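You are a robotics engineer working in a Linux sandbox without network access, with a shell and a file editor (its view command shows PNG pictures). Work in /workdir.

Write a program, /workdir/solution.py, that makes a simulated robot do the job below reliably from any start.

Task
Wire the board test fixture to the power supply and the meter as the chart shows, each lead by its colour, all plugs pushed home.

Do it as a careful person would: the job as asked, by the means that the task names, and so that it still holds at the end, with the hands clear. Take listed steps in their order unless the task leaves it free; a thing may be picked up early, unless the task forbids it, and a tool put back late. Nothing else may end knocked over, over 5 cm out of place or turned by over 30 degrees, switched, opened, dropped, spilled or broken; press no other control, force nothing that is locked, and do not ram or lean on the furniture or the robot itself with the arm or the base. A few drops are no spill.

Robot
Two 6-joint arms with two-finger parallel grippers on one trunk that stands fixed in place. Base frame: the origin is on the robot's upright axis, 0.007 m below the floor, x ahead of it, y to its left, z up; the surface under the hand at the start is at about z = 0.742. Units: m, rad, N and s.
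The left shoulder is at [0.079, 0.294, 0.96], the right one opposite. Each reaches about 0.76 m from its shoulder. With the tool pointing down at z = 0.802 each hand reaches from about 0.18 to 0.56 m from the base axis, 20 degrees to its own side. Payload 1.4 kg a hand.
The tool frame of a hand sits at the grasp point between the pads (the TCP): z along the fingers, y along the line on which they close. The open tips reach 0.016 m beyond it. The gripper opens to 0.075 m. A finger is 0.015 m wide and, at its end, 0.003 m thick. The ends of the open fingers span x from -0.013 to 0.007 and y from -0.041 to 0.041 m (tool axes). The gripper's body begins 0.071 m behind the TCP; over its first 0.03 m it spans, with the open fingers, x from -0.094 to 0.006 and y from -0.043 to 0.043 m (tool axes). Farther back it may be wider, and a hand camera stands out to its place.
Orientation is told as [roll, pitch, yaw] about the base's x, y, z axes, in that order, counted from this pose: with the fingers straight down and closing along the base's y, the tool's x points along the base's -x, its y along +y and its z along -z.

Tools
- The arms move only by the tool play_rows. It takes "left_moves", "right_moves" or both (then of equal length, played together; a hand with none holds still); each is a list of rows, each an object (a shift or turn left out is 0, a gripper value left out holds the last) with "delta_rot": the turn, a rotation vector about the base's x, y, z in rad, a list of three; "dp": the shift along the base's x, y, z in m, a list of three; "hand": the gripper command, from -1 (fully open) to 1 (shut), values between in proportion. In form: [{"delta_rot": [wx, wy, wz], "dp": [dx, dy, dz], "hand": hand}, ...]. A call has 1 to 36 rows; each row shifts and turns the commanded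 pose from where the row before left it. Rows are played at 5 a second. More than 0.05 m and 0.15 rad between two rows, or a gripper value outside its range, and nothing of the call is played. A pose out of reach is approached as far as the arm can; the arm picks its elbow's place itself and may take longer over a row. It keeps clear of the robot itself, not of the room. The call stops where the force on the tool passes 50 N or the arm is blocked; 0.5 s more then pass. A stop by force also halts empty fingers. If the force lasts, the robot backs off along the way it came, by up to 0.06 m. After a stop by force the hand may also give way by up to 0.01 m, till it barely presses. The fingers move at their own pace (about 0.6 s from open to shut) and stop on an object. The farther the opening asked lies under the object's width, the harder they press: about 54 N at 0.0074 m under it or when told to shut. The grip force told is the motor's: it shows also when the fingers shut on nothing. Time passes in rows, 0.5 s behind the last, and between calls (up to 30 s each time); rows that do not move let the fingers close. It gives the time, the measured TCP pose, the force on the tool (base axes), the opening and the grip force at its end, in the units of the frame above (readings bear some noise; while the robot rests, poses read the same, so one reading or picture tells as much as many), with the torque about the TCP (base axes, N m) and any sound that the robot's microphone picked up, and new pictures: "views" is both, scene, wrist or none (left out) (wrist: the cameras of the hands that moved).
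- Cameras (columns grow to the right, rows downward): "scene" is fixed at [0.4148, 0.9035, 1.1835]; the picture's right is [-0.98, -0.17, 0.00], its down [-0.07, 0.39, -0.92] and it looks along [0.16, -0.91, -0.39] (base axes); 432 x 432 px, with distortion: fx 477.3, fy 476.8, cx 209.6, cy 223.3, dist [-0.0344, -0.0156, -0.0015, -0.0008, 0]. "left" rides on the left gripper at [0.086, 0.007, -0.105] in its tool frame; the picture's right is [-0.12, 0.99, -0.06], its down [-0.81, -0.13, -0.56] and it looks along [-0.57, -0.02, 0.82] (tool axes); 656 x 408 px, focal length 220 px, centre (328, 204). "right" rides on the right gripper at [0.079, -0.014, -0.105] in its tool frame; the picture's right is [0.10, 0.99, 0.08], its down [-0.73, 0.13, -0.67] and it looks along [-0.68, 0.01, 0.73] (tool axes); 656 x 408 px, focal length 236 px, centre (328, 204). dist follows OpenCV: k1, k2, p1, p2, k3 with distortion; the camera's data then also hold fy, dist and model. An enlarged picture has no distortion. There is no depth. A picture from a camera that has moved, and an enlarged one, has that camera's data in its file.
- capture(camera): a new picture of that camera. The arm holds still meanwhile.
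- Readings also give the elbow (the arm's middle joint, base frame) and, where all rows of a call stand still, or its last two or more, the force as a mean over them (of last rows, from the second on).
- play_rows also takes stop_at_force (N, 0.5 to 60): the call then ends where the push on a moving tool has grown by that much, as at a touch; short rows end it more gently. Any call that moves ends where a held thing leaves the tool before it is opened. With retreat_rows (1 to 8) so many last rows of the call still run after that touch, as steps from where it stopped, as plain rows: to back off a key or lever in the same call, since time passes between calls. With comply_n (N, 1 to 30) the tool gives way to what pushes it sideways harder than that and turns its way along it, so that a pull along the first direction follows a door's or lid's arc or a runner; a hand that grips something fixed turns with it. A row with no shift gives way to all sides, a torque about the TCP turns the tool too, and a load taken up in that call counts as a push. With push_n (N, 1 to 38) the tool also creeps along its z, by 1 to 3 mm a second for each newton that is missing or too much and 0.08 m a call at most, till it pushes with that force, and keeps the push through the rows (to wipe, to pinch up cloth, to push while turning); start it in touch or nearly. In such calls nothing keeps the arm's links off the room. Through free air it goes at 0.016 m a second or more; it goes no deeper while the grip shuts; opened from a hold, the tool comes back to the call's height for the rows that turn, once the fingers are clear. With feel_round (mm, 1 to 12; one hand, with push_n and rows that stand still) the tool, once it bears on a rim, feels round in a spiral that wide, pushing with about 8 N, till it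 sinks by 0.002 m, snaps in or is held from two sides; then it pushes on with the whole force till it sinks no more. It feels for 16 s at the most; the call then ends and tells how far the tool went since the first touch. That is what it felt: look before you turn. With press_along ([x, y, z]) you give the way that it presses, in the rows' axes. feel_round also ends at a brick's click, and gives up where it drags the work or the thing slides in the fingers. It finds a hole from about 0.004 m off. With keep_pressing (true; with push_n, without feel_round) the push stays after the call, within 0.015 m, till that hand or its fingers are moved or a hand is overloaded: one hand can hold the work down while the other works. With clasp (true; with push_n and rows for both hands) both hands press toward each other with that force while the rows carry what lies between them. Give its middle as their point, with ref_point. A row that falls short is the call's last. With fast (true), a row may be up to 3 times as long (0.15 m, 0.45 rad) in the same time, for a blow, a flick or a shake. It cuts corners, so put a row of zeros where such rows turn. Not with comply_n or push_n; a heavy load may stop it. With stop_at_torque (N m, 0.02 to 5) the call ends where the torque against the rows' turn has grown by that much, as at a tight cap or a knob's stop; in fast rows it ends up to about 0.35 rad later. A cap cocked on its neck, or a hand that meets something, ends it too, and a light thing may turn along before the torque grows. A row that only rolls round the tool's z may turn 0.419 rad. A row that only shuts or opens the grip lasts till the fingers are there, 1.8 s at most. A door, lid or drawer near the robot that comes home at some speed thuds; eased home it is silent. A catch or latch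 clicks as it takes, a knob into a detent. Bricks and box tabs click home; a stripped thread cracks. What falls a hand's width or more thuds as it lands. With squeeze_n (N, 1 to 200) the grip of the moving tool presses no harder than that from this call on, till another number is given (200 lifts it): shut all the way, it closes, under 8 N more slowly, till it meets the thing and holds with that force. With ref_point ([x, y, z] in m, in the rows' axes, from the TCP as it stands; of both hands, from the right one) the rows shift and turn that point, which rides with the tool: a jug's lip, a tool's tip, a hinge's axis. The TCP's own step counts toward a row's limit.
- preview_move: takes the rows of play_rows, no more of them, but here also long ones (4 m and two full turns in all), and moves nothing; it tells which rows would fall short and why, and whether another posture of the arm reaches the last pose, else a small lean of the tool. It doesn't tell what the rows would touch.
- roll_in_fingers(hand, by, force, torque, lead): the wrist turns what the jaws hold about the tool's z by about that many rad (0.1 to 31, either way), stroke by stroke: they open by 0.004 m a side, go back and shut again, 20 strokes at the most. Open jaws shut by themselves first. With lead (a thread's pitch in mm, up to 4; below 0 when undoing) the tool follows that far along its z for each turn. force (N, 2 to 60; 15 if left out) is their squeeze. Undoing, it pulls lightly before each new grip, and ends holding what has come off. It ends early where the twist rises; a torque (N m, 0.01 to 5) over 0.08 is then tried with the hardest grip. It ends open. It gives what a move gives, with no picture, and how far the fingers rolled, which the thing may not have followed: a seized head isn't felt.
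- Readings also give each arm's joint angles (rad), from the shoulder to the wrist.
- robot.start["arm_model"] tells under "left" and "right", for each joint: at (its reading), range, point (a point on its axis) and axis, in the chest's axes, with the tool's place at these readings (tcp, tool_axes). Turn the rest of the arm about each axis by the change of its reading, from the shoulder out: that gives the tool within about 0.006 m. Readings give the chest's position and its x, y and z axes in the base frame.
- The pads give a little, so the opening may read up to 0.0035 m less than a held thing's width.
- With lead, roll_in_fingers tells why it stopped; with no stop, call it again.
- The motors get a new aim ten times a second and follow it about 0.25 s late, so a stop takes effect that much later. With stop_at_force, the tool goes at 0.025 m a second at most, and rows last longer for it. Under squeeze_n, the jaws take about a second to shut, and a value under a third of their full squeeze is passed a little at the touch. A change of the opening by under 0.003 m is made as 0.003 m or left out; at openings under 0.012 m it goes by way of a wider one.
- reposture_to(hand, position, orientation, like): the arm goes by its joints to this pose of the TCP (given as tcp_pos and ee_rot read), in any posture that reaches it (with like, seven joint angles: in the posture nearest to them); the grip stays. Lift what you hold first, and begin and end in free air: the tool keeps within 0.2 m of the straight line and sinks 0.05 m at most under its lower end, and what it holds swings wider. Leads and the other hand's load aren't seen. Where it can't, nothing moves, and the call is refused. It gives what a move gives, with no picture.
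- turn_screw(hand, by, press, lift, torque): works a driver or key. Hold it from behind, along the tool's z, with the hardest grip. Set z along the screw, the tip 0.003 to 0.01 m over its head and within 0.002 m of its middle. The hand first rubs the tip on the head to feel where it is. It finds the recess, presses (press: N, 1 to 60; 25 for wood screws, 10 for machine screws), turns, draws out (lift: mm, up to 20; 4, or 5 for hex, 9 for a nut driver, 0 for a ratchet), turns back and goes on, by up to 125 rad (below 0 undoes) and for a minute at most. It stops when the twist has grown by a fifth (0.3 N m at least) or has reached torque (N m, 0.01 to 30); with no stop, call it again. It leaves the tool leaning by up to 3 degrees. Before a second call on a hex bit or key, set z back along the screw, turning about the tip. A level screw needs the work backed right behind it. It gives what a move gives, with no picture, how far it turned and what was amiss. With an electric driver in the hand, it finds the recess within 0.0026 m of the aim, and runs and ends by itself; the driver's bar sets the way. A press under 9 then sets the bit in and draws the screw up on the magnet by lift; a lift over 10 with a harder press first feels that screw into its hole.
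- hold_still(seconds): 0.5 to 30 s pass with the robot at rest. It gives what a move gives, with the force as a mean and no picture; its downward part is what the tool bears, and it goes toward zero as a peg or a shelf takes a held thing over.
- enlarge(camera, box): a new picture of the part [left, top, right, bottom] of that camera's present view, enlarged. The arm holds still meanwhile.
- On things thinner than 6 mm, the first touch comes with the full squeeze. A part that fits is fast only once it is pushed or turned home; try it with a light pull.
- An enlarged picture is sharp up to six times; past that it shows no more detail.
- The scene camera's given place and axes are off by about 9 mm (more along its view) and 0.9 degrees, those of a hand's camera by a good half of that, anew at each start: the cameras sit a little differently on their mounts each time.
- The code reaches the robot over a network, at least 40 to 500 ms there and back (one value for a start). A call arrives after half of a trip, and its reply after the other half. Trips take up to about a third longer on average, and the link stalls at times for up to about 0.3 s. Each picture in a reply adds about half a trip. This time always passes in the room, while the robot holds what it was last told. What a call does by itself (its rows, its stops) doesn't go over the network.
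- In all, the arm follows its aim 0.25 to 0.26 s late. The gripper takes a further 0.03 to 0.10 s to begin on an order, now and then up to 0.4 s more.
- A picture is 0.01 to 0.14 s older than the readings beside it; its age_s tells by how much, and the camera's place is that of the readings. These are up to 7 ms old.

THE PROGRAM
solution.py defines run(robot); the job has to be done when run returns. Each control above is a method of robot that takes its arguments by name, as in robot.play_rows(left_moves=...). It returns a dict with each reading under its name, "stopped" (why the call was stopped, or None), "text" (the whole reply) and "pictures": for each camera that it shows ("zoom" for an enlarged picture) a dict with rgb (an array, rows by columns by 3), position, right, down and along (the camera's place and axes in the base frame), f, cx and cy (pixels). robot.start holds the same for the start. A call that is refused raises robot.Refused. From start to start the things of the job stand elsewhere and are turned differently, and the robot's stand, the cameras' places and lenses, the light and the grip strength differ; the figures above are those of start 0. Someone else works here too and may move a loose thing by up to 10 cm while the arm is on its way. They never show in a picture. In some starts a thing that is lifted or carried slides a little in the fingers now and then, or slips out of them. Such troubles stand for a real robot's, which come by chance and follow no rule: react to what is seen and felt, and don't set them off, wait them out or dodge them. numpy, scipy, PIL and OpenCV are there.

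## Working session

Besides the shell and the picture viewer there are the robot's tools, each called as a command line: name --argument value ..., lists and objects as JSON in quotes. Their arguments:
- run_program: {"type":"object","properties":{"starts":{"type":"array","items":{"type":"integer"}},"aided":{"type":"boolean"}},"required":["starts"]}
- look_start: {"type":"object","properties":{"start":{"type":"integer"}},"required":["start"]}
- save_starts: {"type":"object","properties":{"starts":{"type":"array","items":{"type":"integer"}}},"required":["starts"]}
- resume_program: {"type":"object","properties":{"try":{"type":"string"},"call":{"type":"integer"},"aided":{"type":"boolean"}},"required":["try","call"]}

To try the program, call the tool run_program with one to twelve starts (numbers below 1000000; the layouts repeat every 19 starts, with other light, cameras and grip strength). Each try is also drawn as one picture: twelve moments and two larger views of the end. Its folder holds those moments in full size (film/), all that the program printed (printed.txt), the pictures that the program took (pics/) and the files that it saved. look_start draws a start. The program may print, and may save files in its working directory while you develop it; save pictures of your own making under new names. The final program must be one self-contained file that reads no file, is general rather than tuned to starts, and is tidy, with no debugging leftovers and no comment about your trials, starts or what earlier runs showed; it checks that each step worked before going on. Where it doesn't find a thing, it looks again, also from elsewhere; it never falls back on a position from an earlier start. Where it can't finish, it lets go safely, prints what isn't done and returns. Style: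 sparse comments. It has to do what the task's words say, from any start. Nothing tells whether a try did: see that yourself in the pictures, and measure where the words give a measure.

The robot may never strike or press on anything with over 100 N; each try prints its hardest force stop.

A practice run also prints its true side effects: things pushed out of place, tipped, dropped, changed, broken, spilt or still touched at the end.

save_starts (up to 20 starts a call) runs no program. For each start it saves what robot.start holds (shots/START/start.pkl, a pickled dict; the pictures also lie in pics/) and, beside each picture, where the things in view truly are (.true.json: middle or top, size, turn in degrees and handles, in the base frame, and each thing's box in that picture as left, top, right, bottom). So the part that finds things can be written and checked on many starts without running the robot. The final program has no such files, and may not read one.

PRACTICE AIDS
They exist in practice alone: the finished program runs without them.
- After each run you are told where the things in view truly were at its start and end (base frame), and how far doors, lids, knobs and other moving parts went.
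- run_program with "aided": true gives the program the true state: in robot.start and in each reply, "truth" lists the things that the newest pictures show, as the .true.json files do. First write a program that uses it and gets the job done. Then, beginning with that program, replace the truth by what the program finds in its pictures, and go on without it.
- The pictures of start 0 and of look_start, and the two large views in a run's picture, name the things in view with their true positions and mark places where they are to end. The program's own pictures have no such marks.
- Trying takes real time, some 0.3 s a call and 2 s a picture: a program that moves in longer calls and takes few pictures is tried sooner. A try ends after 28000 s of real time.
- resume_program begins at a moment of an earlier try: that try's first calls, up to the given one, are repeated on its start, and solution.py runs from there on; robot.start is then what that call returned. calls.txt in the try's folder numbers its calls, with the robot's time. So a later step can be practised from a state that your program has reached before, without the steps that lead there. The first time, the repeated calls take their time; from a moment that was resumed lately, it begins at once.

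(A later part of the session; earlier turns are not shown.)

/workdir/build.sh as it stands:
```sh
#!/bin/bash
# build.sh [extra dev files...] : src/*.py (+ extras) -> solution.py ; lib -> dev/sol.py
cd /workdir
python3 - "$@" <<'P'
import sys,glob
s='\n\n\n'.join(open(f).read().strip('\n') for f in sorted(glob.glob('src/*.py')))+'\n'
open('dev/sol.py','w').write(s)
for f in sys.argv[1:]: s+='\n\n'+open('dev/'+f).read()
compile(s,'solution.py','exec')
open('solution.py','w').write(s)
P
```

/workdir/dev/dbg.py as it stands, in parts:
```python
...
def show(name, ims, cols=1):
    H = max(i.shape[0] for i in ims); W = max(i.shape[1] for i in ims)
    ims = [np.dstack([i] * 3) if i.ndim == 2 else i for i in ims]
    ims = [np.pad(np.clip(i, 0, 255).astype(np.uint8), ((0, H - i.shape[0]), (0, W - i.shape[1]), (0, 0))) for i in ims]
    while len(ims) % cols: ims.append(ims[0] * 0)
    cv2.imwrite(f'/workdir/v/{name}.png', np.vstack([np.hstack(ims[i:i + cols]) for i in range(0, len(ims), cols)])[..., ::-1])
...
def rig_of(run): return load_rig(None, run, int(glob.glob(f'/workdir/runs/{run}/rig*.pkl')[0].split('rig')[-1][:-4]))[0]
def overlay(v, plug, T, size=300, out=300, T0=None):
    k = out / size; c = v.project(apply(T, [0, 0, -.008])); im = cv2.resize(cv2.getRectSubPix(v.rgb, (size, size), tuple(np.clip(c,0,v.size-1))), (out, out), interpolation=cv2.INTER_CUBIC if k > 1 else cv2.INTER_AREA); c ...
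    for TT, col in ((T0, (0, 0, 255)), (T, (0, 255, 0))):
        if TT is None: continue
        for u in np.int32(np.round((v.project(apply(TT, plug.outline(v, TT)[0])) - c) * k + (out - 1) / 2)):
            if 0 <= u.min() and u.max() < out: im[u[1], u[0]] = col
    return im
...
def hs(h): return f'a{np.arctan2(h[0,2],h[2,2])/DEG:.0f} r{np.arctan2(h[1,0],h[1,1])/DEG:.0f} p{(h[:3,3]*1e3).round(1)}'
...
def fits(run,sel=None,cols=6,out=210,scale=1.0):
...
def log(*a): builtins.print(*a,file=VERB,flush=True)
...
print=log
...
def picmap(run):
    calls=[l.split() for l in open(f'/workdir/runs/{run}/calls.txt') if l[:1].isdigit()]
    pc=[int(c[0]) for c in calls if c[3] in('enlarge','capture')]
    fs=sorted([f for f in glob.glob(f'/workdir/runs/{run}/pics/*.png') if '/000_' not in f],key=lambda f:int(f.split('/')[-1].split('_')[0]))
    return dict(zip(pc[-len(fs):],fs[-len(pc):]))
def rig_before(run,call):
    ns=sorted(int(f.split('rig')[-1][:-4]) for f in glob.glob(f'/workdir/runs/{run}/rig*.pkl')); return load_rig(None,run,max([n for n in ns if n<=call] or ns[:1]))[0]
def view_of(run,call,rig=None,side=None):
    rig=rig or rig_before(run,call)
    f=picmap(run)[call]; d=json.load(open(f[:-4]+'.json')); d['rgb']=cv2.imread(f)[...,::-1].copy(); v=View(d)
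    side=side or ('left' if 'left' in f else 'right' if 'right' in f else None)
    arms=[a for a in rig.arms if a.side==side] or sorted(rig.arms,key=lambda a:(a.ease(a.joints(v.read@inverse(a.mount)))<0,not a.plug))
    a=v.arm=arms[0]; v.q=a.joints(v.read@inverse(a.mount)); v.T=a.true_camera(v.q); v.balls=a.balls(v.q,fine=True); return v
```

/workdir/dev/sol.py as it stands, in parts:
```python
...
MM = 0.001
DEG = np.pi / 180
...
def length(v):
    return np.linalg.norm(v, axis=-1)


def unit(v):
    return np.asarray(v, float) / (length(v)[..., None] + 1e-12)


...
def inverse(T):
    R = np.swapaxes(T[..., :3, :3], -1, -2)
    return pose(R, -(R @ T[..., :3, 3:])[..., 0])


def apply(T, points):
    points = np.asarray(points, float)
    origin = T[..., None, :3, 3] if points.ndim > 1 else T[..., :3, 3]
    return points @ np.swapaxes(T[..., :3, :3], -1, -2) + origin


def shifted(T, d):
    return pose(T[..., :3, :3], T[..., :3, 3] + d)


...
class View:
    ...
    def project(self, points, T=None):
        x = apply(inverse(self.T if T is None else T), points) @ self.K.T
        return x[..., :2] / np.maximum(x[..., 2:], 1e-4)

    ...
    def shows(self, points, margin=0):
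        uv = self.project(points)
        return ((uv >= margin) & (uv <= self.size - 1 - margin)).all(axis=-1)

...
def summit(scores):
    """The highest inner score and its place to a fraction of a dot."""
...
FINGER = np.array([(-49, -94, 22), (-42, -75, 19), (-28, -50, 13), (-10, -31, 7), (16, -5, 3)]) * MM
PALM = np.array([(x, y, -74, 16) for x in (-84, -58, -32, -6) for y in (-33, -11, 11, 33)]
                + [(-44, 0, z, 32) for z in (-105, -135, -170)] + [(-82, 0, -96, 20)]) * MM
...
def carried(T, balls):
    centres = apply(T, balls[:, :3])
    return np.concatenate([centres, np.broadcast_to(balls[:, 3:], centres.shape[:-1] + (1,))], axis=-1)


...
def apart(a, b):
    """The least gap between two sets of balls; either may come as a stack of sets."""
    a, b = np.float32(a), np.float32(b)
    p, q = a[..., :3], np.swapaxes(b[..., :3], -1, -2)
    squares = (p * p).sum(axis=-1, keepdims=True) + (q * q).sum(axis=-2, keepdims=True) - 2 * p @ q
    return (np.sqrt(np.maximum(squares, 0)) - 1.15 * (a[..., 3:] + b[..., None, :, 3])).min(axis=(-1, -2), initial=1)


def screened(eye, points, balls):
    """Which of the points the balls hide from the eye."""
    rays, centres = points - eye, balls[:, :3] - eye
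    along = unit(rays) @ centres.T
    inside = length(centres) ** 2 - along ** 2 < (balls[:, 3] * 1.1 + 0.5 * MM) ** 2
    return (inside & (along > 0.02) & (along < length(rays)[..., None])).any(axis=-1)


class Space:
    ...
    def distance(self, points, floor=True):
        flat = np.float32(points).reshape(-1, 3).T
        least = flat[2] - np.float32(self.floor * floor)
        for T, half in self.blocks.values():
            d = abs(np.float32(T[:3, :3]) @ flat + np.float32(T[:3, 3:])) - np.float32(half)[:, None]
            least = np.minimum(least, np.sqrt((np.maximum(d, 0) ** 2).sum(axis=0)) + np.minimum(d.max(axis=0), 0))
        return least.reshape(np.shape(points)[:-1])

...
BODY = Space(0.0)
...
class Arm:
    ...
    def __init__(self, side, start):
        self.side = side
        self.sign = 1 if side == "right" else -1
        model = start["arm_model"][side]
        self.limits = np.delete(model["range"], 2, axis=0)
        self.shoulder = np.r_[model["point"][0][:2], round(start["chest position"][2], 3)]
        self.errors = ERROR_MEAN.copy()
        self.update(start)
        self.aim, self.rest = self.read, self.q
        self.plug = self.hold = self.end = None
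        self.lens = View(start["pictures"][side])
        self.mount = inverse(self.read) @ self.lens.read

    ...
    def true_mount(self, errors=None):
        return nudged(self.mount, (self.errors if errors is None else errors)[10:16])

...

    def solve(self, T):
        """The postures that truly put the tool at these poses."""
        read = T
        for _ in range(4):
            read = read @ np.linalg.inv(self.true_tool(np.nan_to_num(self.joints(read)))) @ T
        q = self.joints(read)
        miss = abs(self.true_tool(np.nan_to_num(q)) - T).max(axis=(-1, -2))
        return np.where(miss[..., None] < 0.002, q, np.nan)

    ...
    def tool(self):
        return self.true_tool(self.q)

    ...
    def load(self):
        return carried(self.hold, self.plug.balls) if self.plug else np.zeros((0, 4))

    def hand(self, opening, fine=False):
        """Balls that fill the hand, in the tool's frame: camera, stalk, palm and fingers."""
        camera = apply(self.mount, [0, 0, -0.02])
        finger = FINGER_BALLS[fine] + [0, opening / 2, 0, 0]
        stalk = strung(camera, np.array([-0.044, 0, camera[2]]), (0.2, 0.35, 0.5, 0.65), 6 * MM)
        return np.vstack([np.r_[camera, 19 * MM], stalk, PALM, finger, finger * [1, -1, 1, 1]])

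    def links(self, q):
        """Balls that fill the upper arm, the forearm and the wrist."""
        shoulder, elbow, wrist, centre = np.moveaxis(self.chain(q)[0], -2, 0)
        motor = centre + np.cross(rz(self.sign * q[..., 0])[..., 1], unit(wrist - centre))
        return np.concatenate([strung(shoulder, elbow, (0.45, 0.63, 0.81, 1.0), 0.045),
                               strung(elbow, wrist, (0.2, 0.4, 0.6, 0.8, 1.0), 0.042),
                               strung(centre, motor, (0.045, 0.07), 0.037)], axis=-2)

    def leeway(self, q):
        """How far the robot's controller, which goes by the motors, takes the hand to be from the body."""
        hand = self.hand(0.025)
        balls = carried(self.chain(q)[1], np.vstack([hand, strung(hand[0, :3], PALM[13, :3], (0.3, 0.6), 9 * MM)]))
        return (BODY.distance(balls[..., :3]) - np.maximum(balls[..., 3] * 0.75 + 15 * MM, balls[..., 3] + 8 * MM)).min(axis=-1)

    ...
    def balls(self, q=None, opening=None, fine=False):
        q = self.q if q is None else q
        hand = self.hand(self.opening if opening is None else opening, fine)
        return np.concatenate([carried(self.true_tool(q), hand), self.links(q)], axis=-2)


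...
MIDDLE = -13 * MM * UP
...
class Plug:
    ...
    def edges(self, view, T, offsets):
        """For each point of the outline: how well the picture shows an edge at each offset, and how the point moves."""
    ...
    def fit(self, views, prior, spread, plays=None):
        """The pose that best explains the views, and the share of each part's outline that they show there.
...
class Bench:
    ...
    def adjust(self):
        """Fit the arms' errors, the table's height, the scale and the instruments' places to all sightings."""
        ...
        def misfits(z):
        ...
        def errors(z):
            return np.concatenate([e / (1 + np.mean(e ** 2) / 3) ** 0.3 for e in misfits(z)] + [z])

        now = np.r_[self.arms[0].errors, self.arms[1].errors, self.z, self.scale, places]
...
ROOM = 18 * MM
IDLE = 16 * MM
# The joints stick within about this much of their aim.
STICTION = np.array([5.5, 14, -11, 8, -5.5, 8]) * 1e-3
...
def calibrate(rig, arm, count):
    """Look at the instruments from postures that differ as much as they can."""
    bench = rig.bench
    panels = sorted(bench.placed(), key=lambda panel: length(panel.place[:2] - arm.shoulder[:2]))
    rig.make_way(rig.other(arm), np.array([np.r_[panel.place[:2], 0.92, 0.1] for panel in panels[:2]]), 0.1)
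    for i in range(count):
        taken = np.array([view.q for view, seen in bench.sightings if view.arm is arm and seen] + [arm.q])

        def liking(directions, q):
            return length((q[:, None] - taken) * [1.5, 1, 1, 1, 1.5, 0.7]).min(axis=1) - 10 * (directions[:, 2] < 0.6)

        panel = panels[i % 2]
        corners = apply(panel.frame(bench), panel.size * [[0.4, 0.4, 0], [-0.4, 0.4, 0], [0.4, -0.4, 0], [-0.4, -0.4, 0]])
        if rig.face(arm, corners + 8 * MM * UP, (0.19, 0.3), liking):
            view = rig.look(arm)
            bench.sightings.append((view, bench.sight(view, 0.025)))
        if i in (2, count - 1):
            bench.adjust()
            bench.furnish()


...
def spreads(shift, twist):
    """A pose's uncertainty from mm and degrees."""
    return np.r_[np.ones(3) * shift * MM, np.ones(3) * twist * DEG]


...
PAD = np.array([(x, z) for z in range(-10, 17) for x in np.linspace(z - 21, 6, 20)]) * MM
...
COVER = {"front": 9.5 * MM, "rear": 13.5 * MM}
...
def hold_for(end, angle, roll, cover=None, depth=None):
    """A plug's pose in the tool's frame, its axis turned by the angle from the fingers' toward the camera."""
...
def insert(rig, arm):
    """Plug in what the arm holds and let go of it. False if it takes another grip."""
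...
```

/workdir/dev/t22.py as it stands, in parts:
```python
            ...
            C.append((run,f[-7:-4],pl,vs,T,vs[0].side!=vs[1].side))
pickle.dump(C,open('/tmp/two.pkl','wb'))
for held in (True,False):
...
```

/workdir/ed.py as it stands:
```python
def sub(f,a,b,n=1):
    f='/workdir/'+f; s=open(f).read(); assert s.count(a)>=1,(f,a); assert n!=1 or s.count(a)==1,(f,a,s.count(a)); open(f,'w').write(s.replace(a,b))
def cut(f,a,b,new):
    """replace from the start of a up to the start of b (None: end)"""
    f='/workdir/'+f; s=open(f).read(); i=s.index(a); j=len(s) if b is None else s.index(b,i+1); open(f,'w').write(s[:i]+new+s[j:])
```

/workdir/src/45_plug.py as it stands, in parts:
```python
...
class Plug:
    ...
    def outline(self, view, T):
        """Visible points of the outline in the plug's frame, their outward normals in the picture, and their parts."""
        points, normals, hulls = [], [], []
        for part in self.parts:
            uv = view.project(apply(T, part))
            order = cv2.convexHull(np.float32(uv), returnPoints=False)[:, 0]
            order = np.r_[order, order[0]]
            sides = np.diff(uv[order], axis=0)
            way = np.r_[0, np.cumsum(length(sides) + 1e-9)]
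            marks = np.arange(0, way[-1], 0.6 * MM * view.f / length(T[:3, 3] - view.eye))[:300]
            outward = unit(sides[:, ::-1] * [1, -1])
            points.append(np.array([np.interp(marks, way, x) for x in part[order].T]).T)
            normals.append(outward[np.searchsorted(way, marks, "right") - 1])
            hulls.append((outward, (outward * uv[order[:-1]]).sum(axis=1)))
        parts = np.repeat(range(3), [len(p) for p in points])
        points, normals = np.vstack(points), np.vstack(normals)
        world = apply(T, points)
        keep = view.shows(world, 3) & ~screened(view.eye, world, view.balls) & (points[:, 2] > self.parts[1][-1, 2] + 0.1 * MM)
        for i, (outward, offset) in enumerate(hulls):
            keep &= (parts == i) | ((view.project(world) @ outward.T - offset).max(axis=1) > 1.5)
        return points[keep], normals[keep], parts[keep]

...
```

View /workdir/v/a.png

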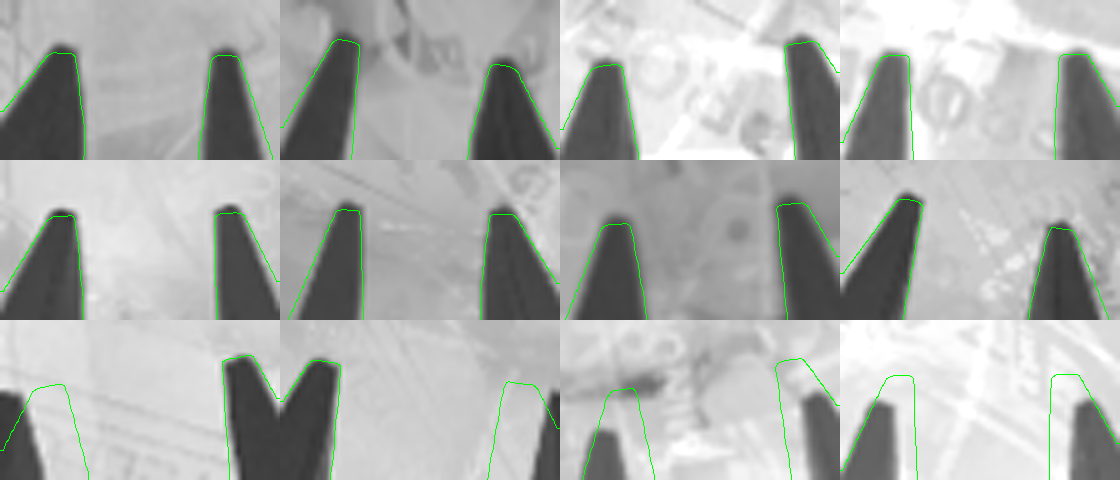

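```bash
cd /workdir && cat > /tmp/p.py <<'E'
from ed import *
sub('src/40_arm.py',"        self.plug = self.hold = self.end = None\n","        self.plug = self.hold = self.end = self.tips = None\n")
sub('src/40_arm.py','''    def solve(self, T):''','''    def find_tips(self, views):
        """Note the pixel between the fingertips, which stay dark in all of the camera's pictures."""
        mount, size, reach = self.true_mount(), np.array([56, 24]), 12
        expected = self.lens.project(TIPS, mount)
        corner, model = np.int32(expected) - [28, 8], np.ones(8 * size[::-1], np.float32)
        finger = np.array([(x, y + IDLE / 2, z) for z, back, thick in FINGER[-2:] for x in (back, TIPS[0]) for y in (0, thick)])
        for side in (-1, 1):
            outline = (self.lens.project(finger * [1, side, 1], mount) - corner + 0.5) * 8
            cv2.fillConvexPoly(model, cv2.convexHull(np.int32(outline)), 0)
        image = np.float32(np.log(np.percentile([view.grey for view in views], 75, axis=0) + 40))
        (x0, y0), (x1, y1) = corner - reach, corner + size + reach
        score, at = summit(cv2.matchTemplate(image[y0:y1, x0:x1], cv2.resize(model, size, interpolation=cv2.INTER_AREA),
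                                             cv2.TM_CCOEFF_NORMED))
        self.tips = expected + at - reach if score > 0.8 else None

    def solve(self, T):''')
sub('src/38_shape.py','''PALM = np''','''TIPS = np.array([4.6, 0, 16]) * MM
IDLE = 16 * MM
PALM = np''')
sub('src/60_rig.py','IDLE = 16 * MM\n','')
sub('src/50_bench.py','''            return np.concatenate([e / (1 + np.mean(e ** 2) / 3) ** 0.3 for e in misfits(z)] + [z])
''','''            prints = [e / (1 + np.mean(e ** 2) / 3) ** 0.3 for e in misfits(z)]
            tips = [(arm.lens.project(TIPS, arm.true_mount()) - arm.tips) / 0.5 for arm in self.arms if arm.tips is not None]
            return np.concatenate(prints + tips + [z])
''')
sub('src/70_survey.py','''        if i in (2, count - 1):
            bench.adjust()''','''        if i in (2, count - 1):
            arm.find_tips([view for view, _ in bench.sightings if view.arm is arm])
            bench.adjust()''')
E
PYTHONPATH=. python3 /tmp/p.py; ./build.sh; cd dev; cat > t27.py <<'E'
from dbg import *
for run in ['025_start23','025_start5','028_start41','028_start20']:
    rig=rig_before(run,0); pm=picmap(run)
    for arm in rig.arms:
        vs=[view_of(run,c,rig,arm.side) for c,f in pm.items() if c<47 and arm.side in f]
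        out=[]
        for n in (5,10):
            arm.find_tips(vs[:n]); out.append(((arm.tips-arm.lens.project(TIPS,arm.true_mount()))*.15/arm.lens.f*1e3).round(1))
        print(run,arm.side,*out)
E
python3 t27.py
cat > t28.py <<'E'
from dbg import *
import sol
C=pickle.load(open('/tmp/two.pkl','rb'))
res={}
for run,n,pl,vs,T,h in C:
    if h: continue
    # residual offsets of the outline, by where on the body they are
    for v in vs:
        T1,q=pl.fit([v],T,spreads(.01,1),[2*MM])
        T1,q=pl.fit([v],T,spreads(2.5,1)); ray=unit(T[:3,3]-v.eye); T1=shifted(T1,-ray*((apply(T1,MIDDLE)-apply(T,MIDDLE))@ray))
        off=np.arange(-1,1.01,.05)*MM; s,mv,parts=pl.edges(v,T1,off); P,N,_=pl.outline(v,T1)
        ax=unit(v.project(apply(T1,[0,0,0]))-v.project(apply(T1,[0,0,-.02])))
        o=off[s.argmax(1)]*1e3; ok=(s.max(1)>.5)&(parts==0); c=N@ax; side=N@[ax[1],-ax[0]]
        def m(k): return np.median(o[k&ok]) if (k&ok).sum()>3 else np.nan
        r=ray@T1[:3,:3]; diag=np.arctan2(abs(r[1]),abs(r[0]))/DEG
        res.setdefault((run,pl.colour,pl.kind),[]).append((round(diag),round(m(side>.9)+m(side<-.9),2),round(m(c>.7)+m(c<-.7),2)))
for k,v in res.items(): print(k,' '.join(f'{a}:{b}/{c}' for a,b,c in sorted(v)[::max(1,len(v)//7)]))
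E
python3 t28.py
```

```text
025_start23 left [0.5 0.1] [0.6 0.1]
025_start23 right [ 0.1 -0.3] [ 0.2 -0.4]
025_start5 left [-0.2 -0.2] [-0.2 -0.2]
025_start5 right [-0.   0.3] [-0.2  0.3]
028_start41 left [-0.3 -1.3] [-0.3 -1.3]
028_start41 right [-1.1 -3.3] [-1.1 -3.4]
028_start20 left [-0.1 -0.6] [-0.  -0.6]
028_start20 right [-0.6 -0.4] [-0.6 -0.4]
('025_start23', 'white', 'CHARGE') 3:0.0/0.08 25:-0.02/0.13 84:0.0/nan 84:0.0/nan
('025_start23', 'white', 'USB') 10:-0.1/-0.1 26:0.1/0.08
('025_start23', 'black', 'banana') 70:0.0/0.33 73:-0.05/-0.12
('025_start23', 'yellow', 'banana') 1:-0.2/0.63 19:0.05/0.15 21:0.0/0.0 40:-0.2/0.23
('025_start5', 'white', 'USB') 0:0.05/-0.1 3:0.0/-0.07 10:0.0/0.05 21:-0.05/0.08 25:0.0/nan 39:-0.05/0.08 77:-0.05/0.65
('025_start5', 'white', 'CHARGE') 8:0.0/-0.15 28:-0.1/-0.12 57:0.0/nan 59:-0.02/nan
('025_start5', 'yellow', 'banana') 7:-1.0/-0.12 8:0.05/-0.2 20:0.0/0.05 21:0.0/-0.05 60:0.1/0.08 77:1.48/0.2
('025_start5', 'red', 'banana') 1:0.0/0.1 8:0.0/-0.05 21:-0.02/nan 28:0.83/0.03 31:0.13/-0.2 35:-0.07/0.25 46:-0.1/0.1 65:0.05/nan
('025_start5', 'black', 'banana') 1:-0.32/-0.1 3:-0.15/-0.05 14:0.15/0.5 16:-0.02/-0.15 17:-0.05/-0.42 21:-0.25/-0.2 39:-0.15/0.4 42:-0.55/0.13
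('028_start41', 'white', 'CHARGE') 2:0.0/0.0 3:-0.1/-0.05 4:-0.05/-0.25 6:0.0/-0.25
('028_start41', 'white', 'USB') 14:0.0/nan 34:-0.05/0.28
('028_start41', 'black', 'banana') 2:-0.2/-0.5 8:-0.05/-0.17 21:-0.05/0.03 36:-0.1/0.03
('028_start41', 'red', 'banana') 2:-0.15/0.18 9:-0.85/0.05 14:0.05/-0.2 25:0.05/0.1
('028_start41', 'yellow', 'banana') 15:0.15/-0.2 17:0.05/-0.05 17:0.05/0.03 23:0.05/0.43 23:0.1/0.48 25:-0.1/0.25
('028_start20', 'white', 'USB') 1:0.0/0.1 3:-0.05/-0.05 3:0.0/-0.15 6:-0.05/-0.32 7:0.0/0.18 8:-0.05/0.05 12:-0.1/-0.05 13:nan/nan 32:0.05/0.2 33:0.05/0.25
('028_start20', 'white', 'CHARGE') 4:0.05/0.0 4:0.05/0.05 14:-0.1/-0.02 20:-0.05/-0.2 34:-0.1/-0.05 36:-0.1/-0.15 55:0.05/0.05 57:0.0/0.05
```

```bash
cd /workdir/dev && cat > t29.py <<'E'
from dbg import *
C=pickle.load(open('/tmp/two.pkl','rb')); ims=[]
for run,n,pl,vs,T,h in C:
    if not h or pl.kind!='banana': continue
    v=vs[-1]; T1,q=pl.fit([v],T,spreads(2.5,4)); ray=unit(T[:3,3]-v.eye); d=apply(T1,MIDDLE)-apply(T,MIDDLE)
    print(run,n,pl.colour,round(d@ray*1e3,1),q.round(2))
    if len(ims)<6: ims+= [overlay(x,pl,T,300,450) for x in vs]
show('a',ims[::2]+ims[1::2],3)
E
python3 t29.py
```

```text
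025_start23 070 black 1.3 [0.44 0.   0.68]
025_start23 083 yellow 4.3 [0.94 0.   0.5 ]
025_start23 098 yellow 1.7 [0.89 0.   0.71]
025_start5 071 yellow 3.5 [0.89 0.   0.66]
025_start5 105 yellow 1.2 [0.73 0.   0.79]
025_start5 116 red 0.4 [0.81 0.   0.79]
025_start5 224 black 6.9 [0.92 0.   0.7 ]
028_start41 144 red 3.3 [0.89 0.54 0.74]
028_start41 161 red 3.6 [0.94 0.82 0.8 ]
```

View /workdir/v/a.png

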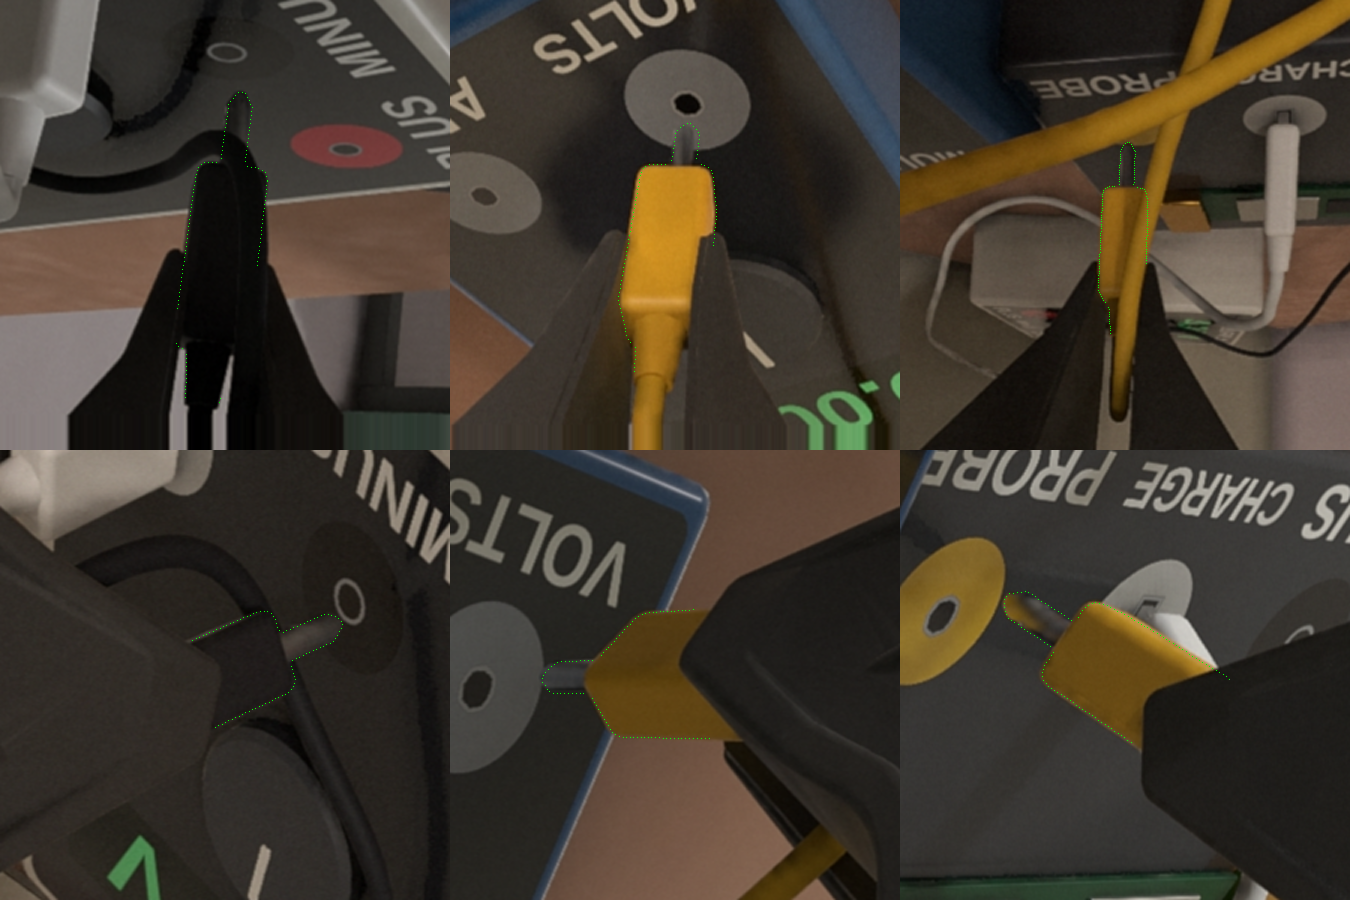

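```bash
cd /workdir && cat > /tmp/p.py <<'E'
from ed import *
sub('src/45_plug.py','''        keep = view.shows(world, 3) & ~screened(view.eye, world, view.balls) & (points[:, 2] > self.parts[1][-1, 2] + 0.1 * MM)
''','''        # An edge with a finger right behind it is sunk into the pad, so it is left out too.
        keep = ~screened(view.eye, world + 0.012 * unit(world - view.eye), view.balls)
        keep &= view.shows(world, 3) & (points[:, 2] > self.parts[1][-1, 2] + 0.1 * MM)
''')
E
PYTHONPATH=. python3 /tmp/p.py; ./build.sh; cd dev; python3 t29.py
```

```text
025_start23 070 black 1.3 [0.44 0.   0.68]
025_start23 083 yellow 4.3 [0.94 0.   0.5 ]
025_start23 098 yellow 1.7 [0.89 0.   0.71]
025_start5 071 yellow 3.5 [0.89 0.   0.66]
025_start5 105 yellow 1.2 [0.73 0.   0.79]
025_start5 116 red 0.4 [0.81 0.   0.79]
025_start5 224 black 6.9 [0.92 0.   0.7 ]
028_start41 144 red 3.3 [0.89 0.54 0.74]
028_start41 161 red 3.6 [0.92 0.82 0.8 ]
```

```bash
cd /workdir && cat > /tmp/p.py <<'E'
from ed import *
cut('src/45_plug.py',"        # An edge with a finger","        for i, (outward",'''        keep = view.shows(world, 3) & ~screened(view.eye, world, view.balls) & (points[:, 2] > self.parts[1][-1, 2] + 0.1 * MM)
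''')
E
PYTHONPATH=. python3 /tmp/p.py; ./build.sh; grep -v "^saved" runs/028_start41/log.txt | grep -v " best \| examine " | sed -n 30,150p | cut -c1-110; grep -n "short" runs/028_start20/log.txt | cut -c1-400
```

```text
    socket [ 1.1 -0.3] right 4.0
    hover [ 0.4 -0.  -2. ] [0. 0. 0.]
    7 [-1.2  1.3  2.1] [2.4 3.1 6.2]
    12 [-0.   1.9  4. ] [-1.  -1.1  9.9]
    17 [-0.1  2.8  6.9] [ 1.   1.  14.9]
   # 167 ['heard: snap']
    21 [ 0.8  3.7 11.6] [-0.8 -1.2 18.1]
@170 t402 w>sUSB
    grip 14.4
 @188 right front a-95 r-179 p[-4.8 -1.2 14. ] w 0.0141 cover 11.0
    take 7.8
 @201 left rear a2 r-89 p[ 1.3 -1.1 32.4] w 0.0075 cover 16.2
    socket [-1.   2.7] right 3.2
    socket [0.  0.2] left 3.8
    socket [-0.1  0.6] left 3.6
    hover [ 0.2  1.2 -3. ] [ 0.0003 -0.0003 -0.0006]
    7 [0.2 1.2 3.7] [-2.3  2.   4.5]
    12 [-0.4  1.5  6. ] [-2.1  0.7 10.9]
   # 222 ['heard: snap']
    17 [ 0.1  2.1 11.8] [-1.4  2.  14.9]
@225 t524 b>sMINUS
    grip 9.6
 @242 left rear a114 r1 p[20.8 -0.2  6.6] w 0.0096 cover 13.2
    take 9.9
 @255 right front a-103 r-89 p[ 0.1 -1.   9.5] w 0.0093 cover 7.3
    take 9.6
 @269 left rear a6 r90 p[ 3.2  0.1 30.7] w 0.0096 cover 14.3
    socket [1.4 2.1] right 3.6
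    socket [-0.7  0.3] left 5.1
    socket [-0.9  0. ] left 5.0
    hover [-0.3 -0.  -1.2] [ 0.0004  0.0002 -0.001 ]
    7 [ 0.5 -0.9  5.6] [-1.1  1.   7.1]
    12 [ 0.1 -1.2 10. ] [-0.4 -0.3  9.9]
    17 [ 0.5 -1.2 11.8] [ 1.6 -0.6 16. ]
    21 [ 0.7 -1.4 13.5] [ 0.2 -0.5 19.6]
   # 290 ['heard: snap']
    25 [ 0.6 -2.7 18.6] [ 2.3 -0.1 24.6]
@293 t670 b>fMINUS
    grip 9.6
 @310 left front a105 r0 p[-2.2  0.1 12.6] w 0.0096 cover 8.5
    take 9.9
 @323 right rear a15 r179 p[ 2.6 -0.1 33.7] w 0.0096 cover 16.4
    socket [-5.9 -1.9] left 2.0
    socket [ 7.6 -3.9] right 3.2
    socket [ 7.1 -5.3] right 3.2
    hover [18.2 -8.7 -3.7] [-0.006 -0.006 -0.006]
    7 [17.1 -9.3  1.8] [-1.1  0.7  6.3]
    12 [ 16.4 -10.    3.4] [-1.4  1.3 11.2]
    17 [ 15.6 -10.6   5.1] [ 0.9  1.  16. ]
    21 [ 13.4 -10.7   8.2] [ 1.2  1.8 19.5]
    25 [ 11.9 -11.   12. ] [ 0.5  0.1 25.3]
    30 [ 10.4 -11.6  16.5] [ 4.2  2.4 30.3]
    35 [  9.5 -12.4  18.6] [-1.7 -1.5 34.2]
   # 353 ['stopped in row 5 (right hand): the arm was blocked; the commanded pose is now the measured one']
@356 t805 b>fMINUS
    socket [5.7 3.9] left 3.4
    socket [-5.2  4.6] right 1.5
    socket [-2.6 -8.7] left 1.5
    socket [1.5 9.9] right 1.9
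    socket [-8.8 -1. ] left 2.3
  ! 398 black lead to fixture MINUS: could not find the plug
@398 t915 b>fMINUS
  ! 430 black lead to fixture MINUS: could not find the plug
@430 t996 b>fMINUS
  ! 458 black lead to fixture MINUS: no hand can get at the plug
@458 t1053 r>sPLUS
    grip 9.6
 @475 left rear a115 r0 p[20.6 -0.8  5.7] w 0.0096 cover 13.0
    take 9.6
 @488 right front a-108 r-88 p[-2.  -0.3 13.3] w 0.0096 cover 8.4
    take 9.6
 @506 left rear a8 r90 p[ 2.4  0.3 31.5] w 0.0096 cover 14.8
    socket [-4.3 -0.5] right 3.0
    socket [1.8 1.1] left 4.7
    socket [2.1 1.1] left 5.0
    hover [ 0.6 -0.6 -3.2] [ 0.0016 -0.0002  0.0021]
    7 [ 0.8 -1.3  5.8] [-4.3  1.6  4.9]
    12 [ 0.8 -1.7  9.6] [-2.6  0.9 10.6]
    17 [ 0.5 -1.7 11.2] [-1.   0.2 14.7]
    21 [ 0.2 -1.8 13.1] [-0.7  0.2 18.6]
    25 [-0.3 -4.  15.4] [ 1.1 -0.5 25.2]
    30 [-1.5 -4.4 17.4] [ 2.7 -0.5 28.3]
    35 [-1.4 -6.2 22.5] [ 1.7 -0.1 32.1]
    39 [-0.3 -6.8 23.7] [-0.7  0.3 34.1]
@533 t1235 r>sPLUS
    socket [2.6 1.7] left 3.7
    socket [-1.7 -0.1] left 3.2
    socket [-2.2  1.1] left 3.7
    grip 9.6
    hover [ 0.  -0.  10.3] [0. 0. 0.]
    7 [ 0.6 -0.6 11.7] [-1.6  0.6  7.3]
    12 [ 0.6 -1.  13. ] [-0.3  0.  12. ]
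    17 [-0.2 -0.9 14.1] [ 0.9  1.2 17.8]
    21 [-0.7 -1.  15.5] [ 1.5  1.7 20.9]
   # 556 ['heard: snap']
    25 [-1.1 -1.5 20.5] [-0.4  2.1 23.2]
@559 t1290 r>fPLUS
    grip 9.9
 @575 left front a104 r-0 p[-0.8 -0.1 13.7] w 0.0096 cover 9.1
    take 9.9
 @588 right rear a24 r89 p[10.1 -0.6 33.3] w 0.0096 cover 17.5
    socket [-0.  -0.5] left 2.7
    socket [ 1.7 -1.4] right 4.1
    socket [ 2.  -2.7] right 4.0
    hover [ 0.8 -0.1 -0.8] [-0.0007 -0.002  -0.0005]
    7 [1.  0.6 5.1] [2.8 1.4 5.7]
    12 [ 1.3 -1.7 11. ] [ 1.4  1.4 11.2]
    17 [ 1.9 -2.4 13.7] [ 2.  -0.6 14.7]
    21 [ 2.9 -5.  17.6] [ 0.8  3.1 20. ]
   # 609 ['heard: snap']
    25 [ 3.2 -5.6 22.8] [ 1.2  1.7 21.9]
@612 t1406 y>mVOLTS
  ! 621 yellow lead to meter VOLTS: the plug is no longer where it was
HOME 5 real 3025
51:   # 129 ['right hand out of reach, approached as far as the arm can: row 5 (row 5: the arm would meet the other arm; short by 0.011 m and 0.017 rad)']
52:  ! 129 white lead to fixture CHARGE: the right arm fell short
55:   # 130 ['right hand out of reach, approached as far as the arm can: row 1 (row 1: the arm would meet the other arm; short by 0.005 m and 0.017 rad)']
105:   # 213 ["left hand out of reach, approached as far as the arm can: row 19 (row 19: the arm would meet the robot's body; short by 0.005 m and 0.017 rad)"]
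106:  ! 213 white lead to supply USB: the left arm fell short
```

```bash
cd /workdir/dev && cat > t30.py <<'E'
from dbg import *
for end in COVER:
    out=[]
    for a in np.arange(-175,180,10):
        A=a*DEG
        h=hold_for(end,A,0,None,5.2*MM if abs(np.sin(A))>.7 else None)
        x,y,z=apply(inverse(h),np.insert(PAD,1,0,axis=1)).T
        w=(6*MM-(PAD[:,1]-21*MM))/20/MM
        k=(abs(x)<4.2*MM)&(z<-MM)&(z>-25.5*MM)
        out.append(f'{a}:{(w*k).sum():.0f}')
    print(end,' '.join(out))
E
python3 t30.py; python3 -c "
from dbg import *
fits('028_start41',range(2,18),6,220)"
```

```text
front -175:68 -165:62 -155:60 -145:58 -135:50 -125:51 -115:56 -105:62 -95:67 -85:67 -75:58 -65:46 -55:36 -45:22 -35:13 -25:32 -15:54 -5:64 5:74 15:61 25:52 35:35 45:37 55:35 65:2 75:7 85:16 95:26 105:39 115:45 125:47 135:51 145:63 155:62 165:64 175:71
rear -175:104 -165:89 -155:79 -145:61 -135:67 -125:50 -115:9 -105:19 -95:36 -85:53 -75:67 -65:72 -55:73 -45:75 -35:92 -25:90 -15:93 -5:97 5:97 15:90 25:89 35:86 45:78 55:78 65:84 75:92 85:95 95:94 105:85 115:73 125:62 135:47 145:30 155:56 165:83 175:93
```

View /workdir/v/a.png

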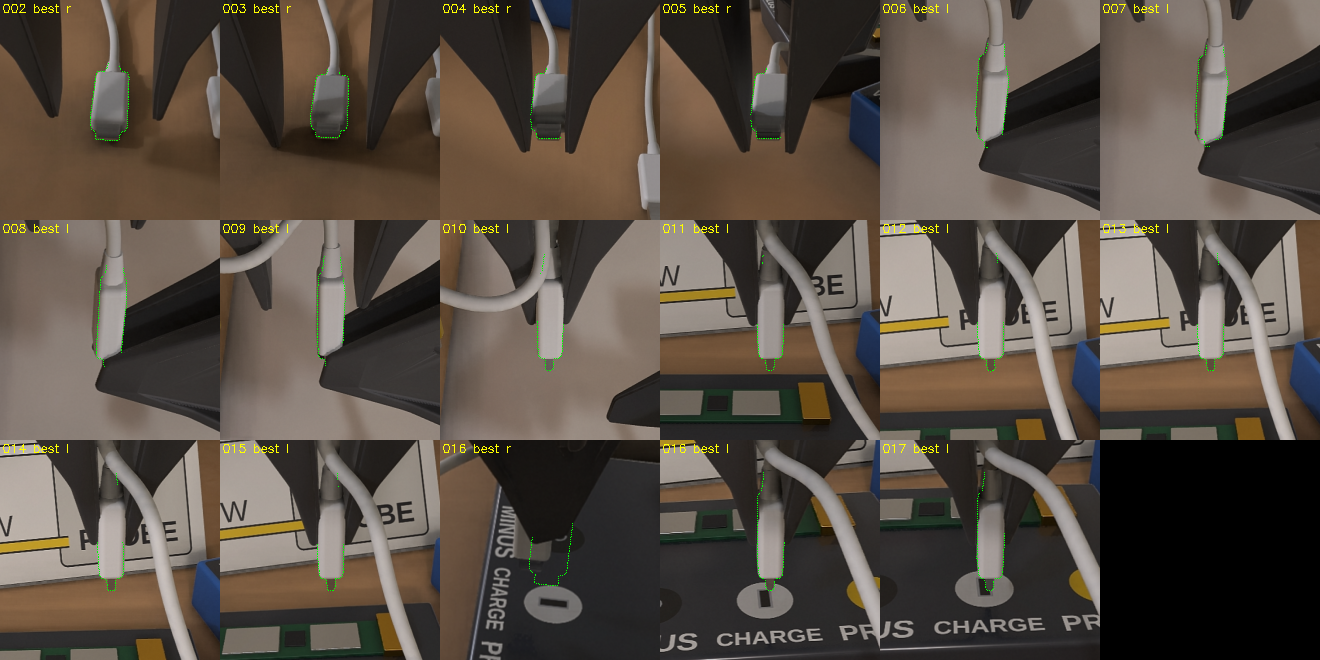

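```bash
cd /workdir && sed -n 36,56p runs/028_start20/log.txt | cut -c1-130; sed -n 98,106p runs/028_start20/log.txt | cut -c1-130; sed -n 122,131p runs/028_start20/calls.txt | tr '\n' '|'; ls runs/028_start20/rig*; cd dev; cat > t31.py <<'E'
from dbg import *
for n in (129,213):
    rig=rig_before('028_start20',n+1); l,r=rig.arms
    for a in rig.arms: print(n,a.side,a.q,a.tool[:3,3],(a.tool-a.read)[:3,3],a.plug and (a.end,hs(a.hold)),a.opening,'leeway',a.leeway(a.q),'links',(BODY.distance(a.links(a.q)[:,:3])-a.links(a.q)[:,3]).round(3))
    A,B=[np.vstack([carried(a.read,a.hand(a.opening)),a.links(a.q)]) for a in rig.arms]
    D=length(A[:,None,:3]-B[:,:3])-A[:,3:]-B[:,3]; k=np.r_[np.arange(21),np.arange(len(A)-11,len(A))]
    print('read gap all',D.min(),'non-finger',D[k][:,k].min(),np.unravel_index(D[k][:,k].argmin(),(32,32)),'mixed',D[k].min(),np.unravel_index(D[k].argmin(),D[k].shape),D[:,k].min(),np.unravel_index(D[:,k].argmin(),D[:,k].shape),'true',apart(l.balls(),r.balls()))
E
python3 t31.py
```

```text
  22 best white d [-0.5  0.8  1.2] [-0.4  1.1 -0.6] q [0.9  0.89 0.85]
    take 10.9
  23 best white d [-5.9 -0.1  4.2] [-0.8  8.   0.1] q [0.58 0.58 0.45]
  24 best white d [ 6.3 -0.7  0.2] [2.  0.3 0.2] q [0.75 0.45 0.75]
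  25 best white d [2.  0.1 4. ] [0.  1.4 0.2] q [0.8  0.44 0.7 ]
 @115 left rear a103 r-180 p[21.4  0.5 12.9] w 0.0109 cover 14.0
saved at 115
  26 best white d [ 1.7  0.1 -1. ] [1.4 3.5 0.3] q [0.69 0.3  0.35]
  27 best white d [-0.5 -0.2  0.2] [-0.1  1.2  0. ] q [0.02 0.01 0.01]
  28 best white d [-5.8 -1.   2.6] [-0.8 -3.9  0.2] q [0.85 0.04 0.  ]
  29 best white d [-0.2 -1.   0.1] [ 0.1 -0.2  0.2] q [0.85 0.05 0.  ]
  30 best white d [ 0.6  0.1 -0.8] [-0.4  3.   0. ] q [0.39 0.07 0.  ]
  31 best white d [ 0.8  0.3 -1.8] [-0.4  4.   0.1] q [0.43 0.07 0.  ]
  32 best white d [ 0.3  0.3 -0.9] [-0.1  1.1  0.1] q [0.46 0.04 0.  ]
    take 0.0
   # 129 ['right hand out of reach, approached as far as the arm can: row 5 (row 5: the arm would meet the other arm; short by 0.0
  ! 129 white lead to fixture CHARGE: the right arm fell short
@129 t324 w>fCHARGE
saved at 129
   # 130 ['right hand out of reach, approached as far as the arm can: row 1 (row 1: the arm would meet the other arm; short by 0.0
  33 best white d [0.4 2.1 0.2] [-2.8  1.4 -0.9] q [0.95 0.83 0.91]
 @202 right rear a98 r-1 p[25.7 -1.  19.9] w 0.0137 cover 17.9
saved at 202
  58 best white d [-3.2 -0.2  0.9] [ 1.2 -6.1 -0.5] q [0.87 0.34 0.81]
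  59 best white d [ 0.1  0.2 -0.5] [ 0.1  1.  -0.5] q [0.83 0.37 0.76]
  60 best white d [ 1.4 -0.4 -0.7] [-2.5 -1.1  2.1] q [0.38 0.   0.  ]
  61 best white d [ 3.4 -0.1  3.9] [ -1.6 -11.    3.3] q [0.9  0.3  0.79]
  62 best white d [ 0.4  0.1 -5.1] [-0.1  0.4  0.4] q [0.91 0.29 0.79]
   # 213 ["left hand out of reach, approached as far as the arm can: row 19 (row 19: the arm would meet the robot's body; short by
  ! 213 white lead to supply USB: the left arm fell short
122 308.0 s play_rows|123 315.9 s play_rows|124 317.1 s play_rows|125 317.4 s enlarge|126 319.9 s play_rows|127 321.4 s play_rows|128 322.8 s play_rows|129 324.5 s play_rows|130 325.3 s play_rows|131 328.2 s play_rows|runs/028_start20/rig102.pkl
runs/028_start20/rig115.pkl
runs/028_start20/rig129.pkl
runs/028_start20/rig153.pkl
runs/028_start20/rig166.pkl
runs/028_start20/rig185.pkl
runs/028_start20/rig202.pkl
runs/028_start20/rig213.pkl
runs/028_start20/rig48.pkl
runs/028_start20/rig66.pkl
runs/028_start20/rig87.pkl
129 left [ 1.0373  0.8261  1.8784 -0.6131  0.51   -1.5875] [ 0.2272 -0.2299  0.85  ] [-0.0012 -0.0016  0.0033] ('rear', 'a100 r-179 p[20.7  0.4 14.8]') 0.0109 leeway 0.014043143570423126 links [0.028 0.049 0.04  0.045 0.063 0.079 0.095 0.111 0.091 0.131 0.149]
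129 right [ 0.2738  0.2041  2.0544  1.1205  1.276  -0.8118] [ 0.2709 -0.2296  0.8808] [ 0.0092 -0.0047 -0.0001] None 0.026 leeway 0.07491007303641392 links [0.041 0.088 0.135 0.142 0.151 0.166 0.185 0.205 0.233 0.24  0.261]
read gap all -0.005222308213935351 non-finger -0.005162004220558354 (np.int64(31), np.int64(8)) mixed -0.005222308213935351 (np.int64(20), np.int64(30)) -0.005162004220558354 (np.int64(75), np.int64(8)) true -0.0107068345
213 left [ 1.1039  0.9203  1.7814 -0.8302  1.0903  1.4461] [ 0.2152 -0.2697  0.8605] [-0.0024 -0.0003  0.0016] None 0.0263 leeway 0.009368847727775576 links [0.03  0.035 0.027 0.039 0.056 0.07  0.084 0.09  0.067 0.115 0.133]
213 right [-0.4616  0.2831  2.245   0.9833  1.2291  0.3143] [ 0.2428 -0.31    0.853 ] [0.0062 0.0013 0.001 ] ('rear', 'a93 r-2 p[26.5 -1.  22.9]') 0.0137 leeway 0.048643021339636584 links [0.039 0.086 0.132 0.182 0.163 0.151 0.153 0.167 0.192 0.169 0.183]
read gap all 0.020701641206087758 non-finger 0.0882161160330183 (np.int64(9), np.int64(20)) mixed 0.08687152613940502 (np.int64(15), np.int64(26)) 0.06371287628671428 (np.int64(47), np.int64(20)) true 0.025075518
```

```bash
cd /workdir && tail -12 runs/028_start41/log.txt | cut -c1-130; cd dev; python3 -c "
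from dbg import *
fits('028_start41',range(162,175),6,220); r=rig_of('028_start41'); print(r.arms[0].limits.T,r.arms[0].shoulder)"
```

```text
   # 609 ['heard: snap']
    25 [ 3.2 -5.6 22.8] [ 1.2  1.7 21.9]
@612 t1406 y>mVOLTS
saved at 612
  163 best yellow d [0.1 2.2 1.3] [-2.3 -2.3  0.8] q [0.88 0.84 0.49]
  164 best yellow d [ 6.8 -0.2 -0.7] [-0.5  2.5 -0.4] q [0.61 0.71 0.53]
  165 best yellow d [ 4.  -0.8  1. ] [-0.4  2.8 -2.6] q [0.84 0.47 0.55]
  166 best yellow d [-0.7 -0.3 -0.9] [-0.2  0.6 -0.3] q [0.81 0.68 0.57]
  167 best yellow d [ 0.3 -2.2  1. ] [-1.4 -0.   0.1] q [0.19 0.   0.02]
  ! 621 yellow lead to meter VOLTS: the plug is no longer where it was
HOME 5 real 3025
saved at 621
[[-2.5831 -1.5359  0.0349 -1.5359  0.0349 -2.0595]
 [ 3.0194  2.0595  3.0543  1.5359  3.1067  2.0595]] [0.06 0.3  0.96]
```

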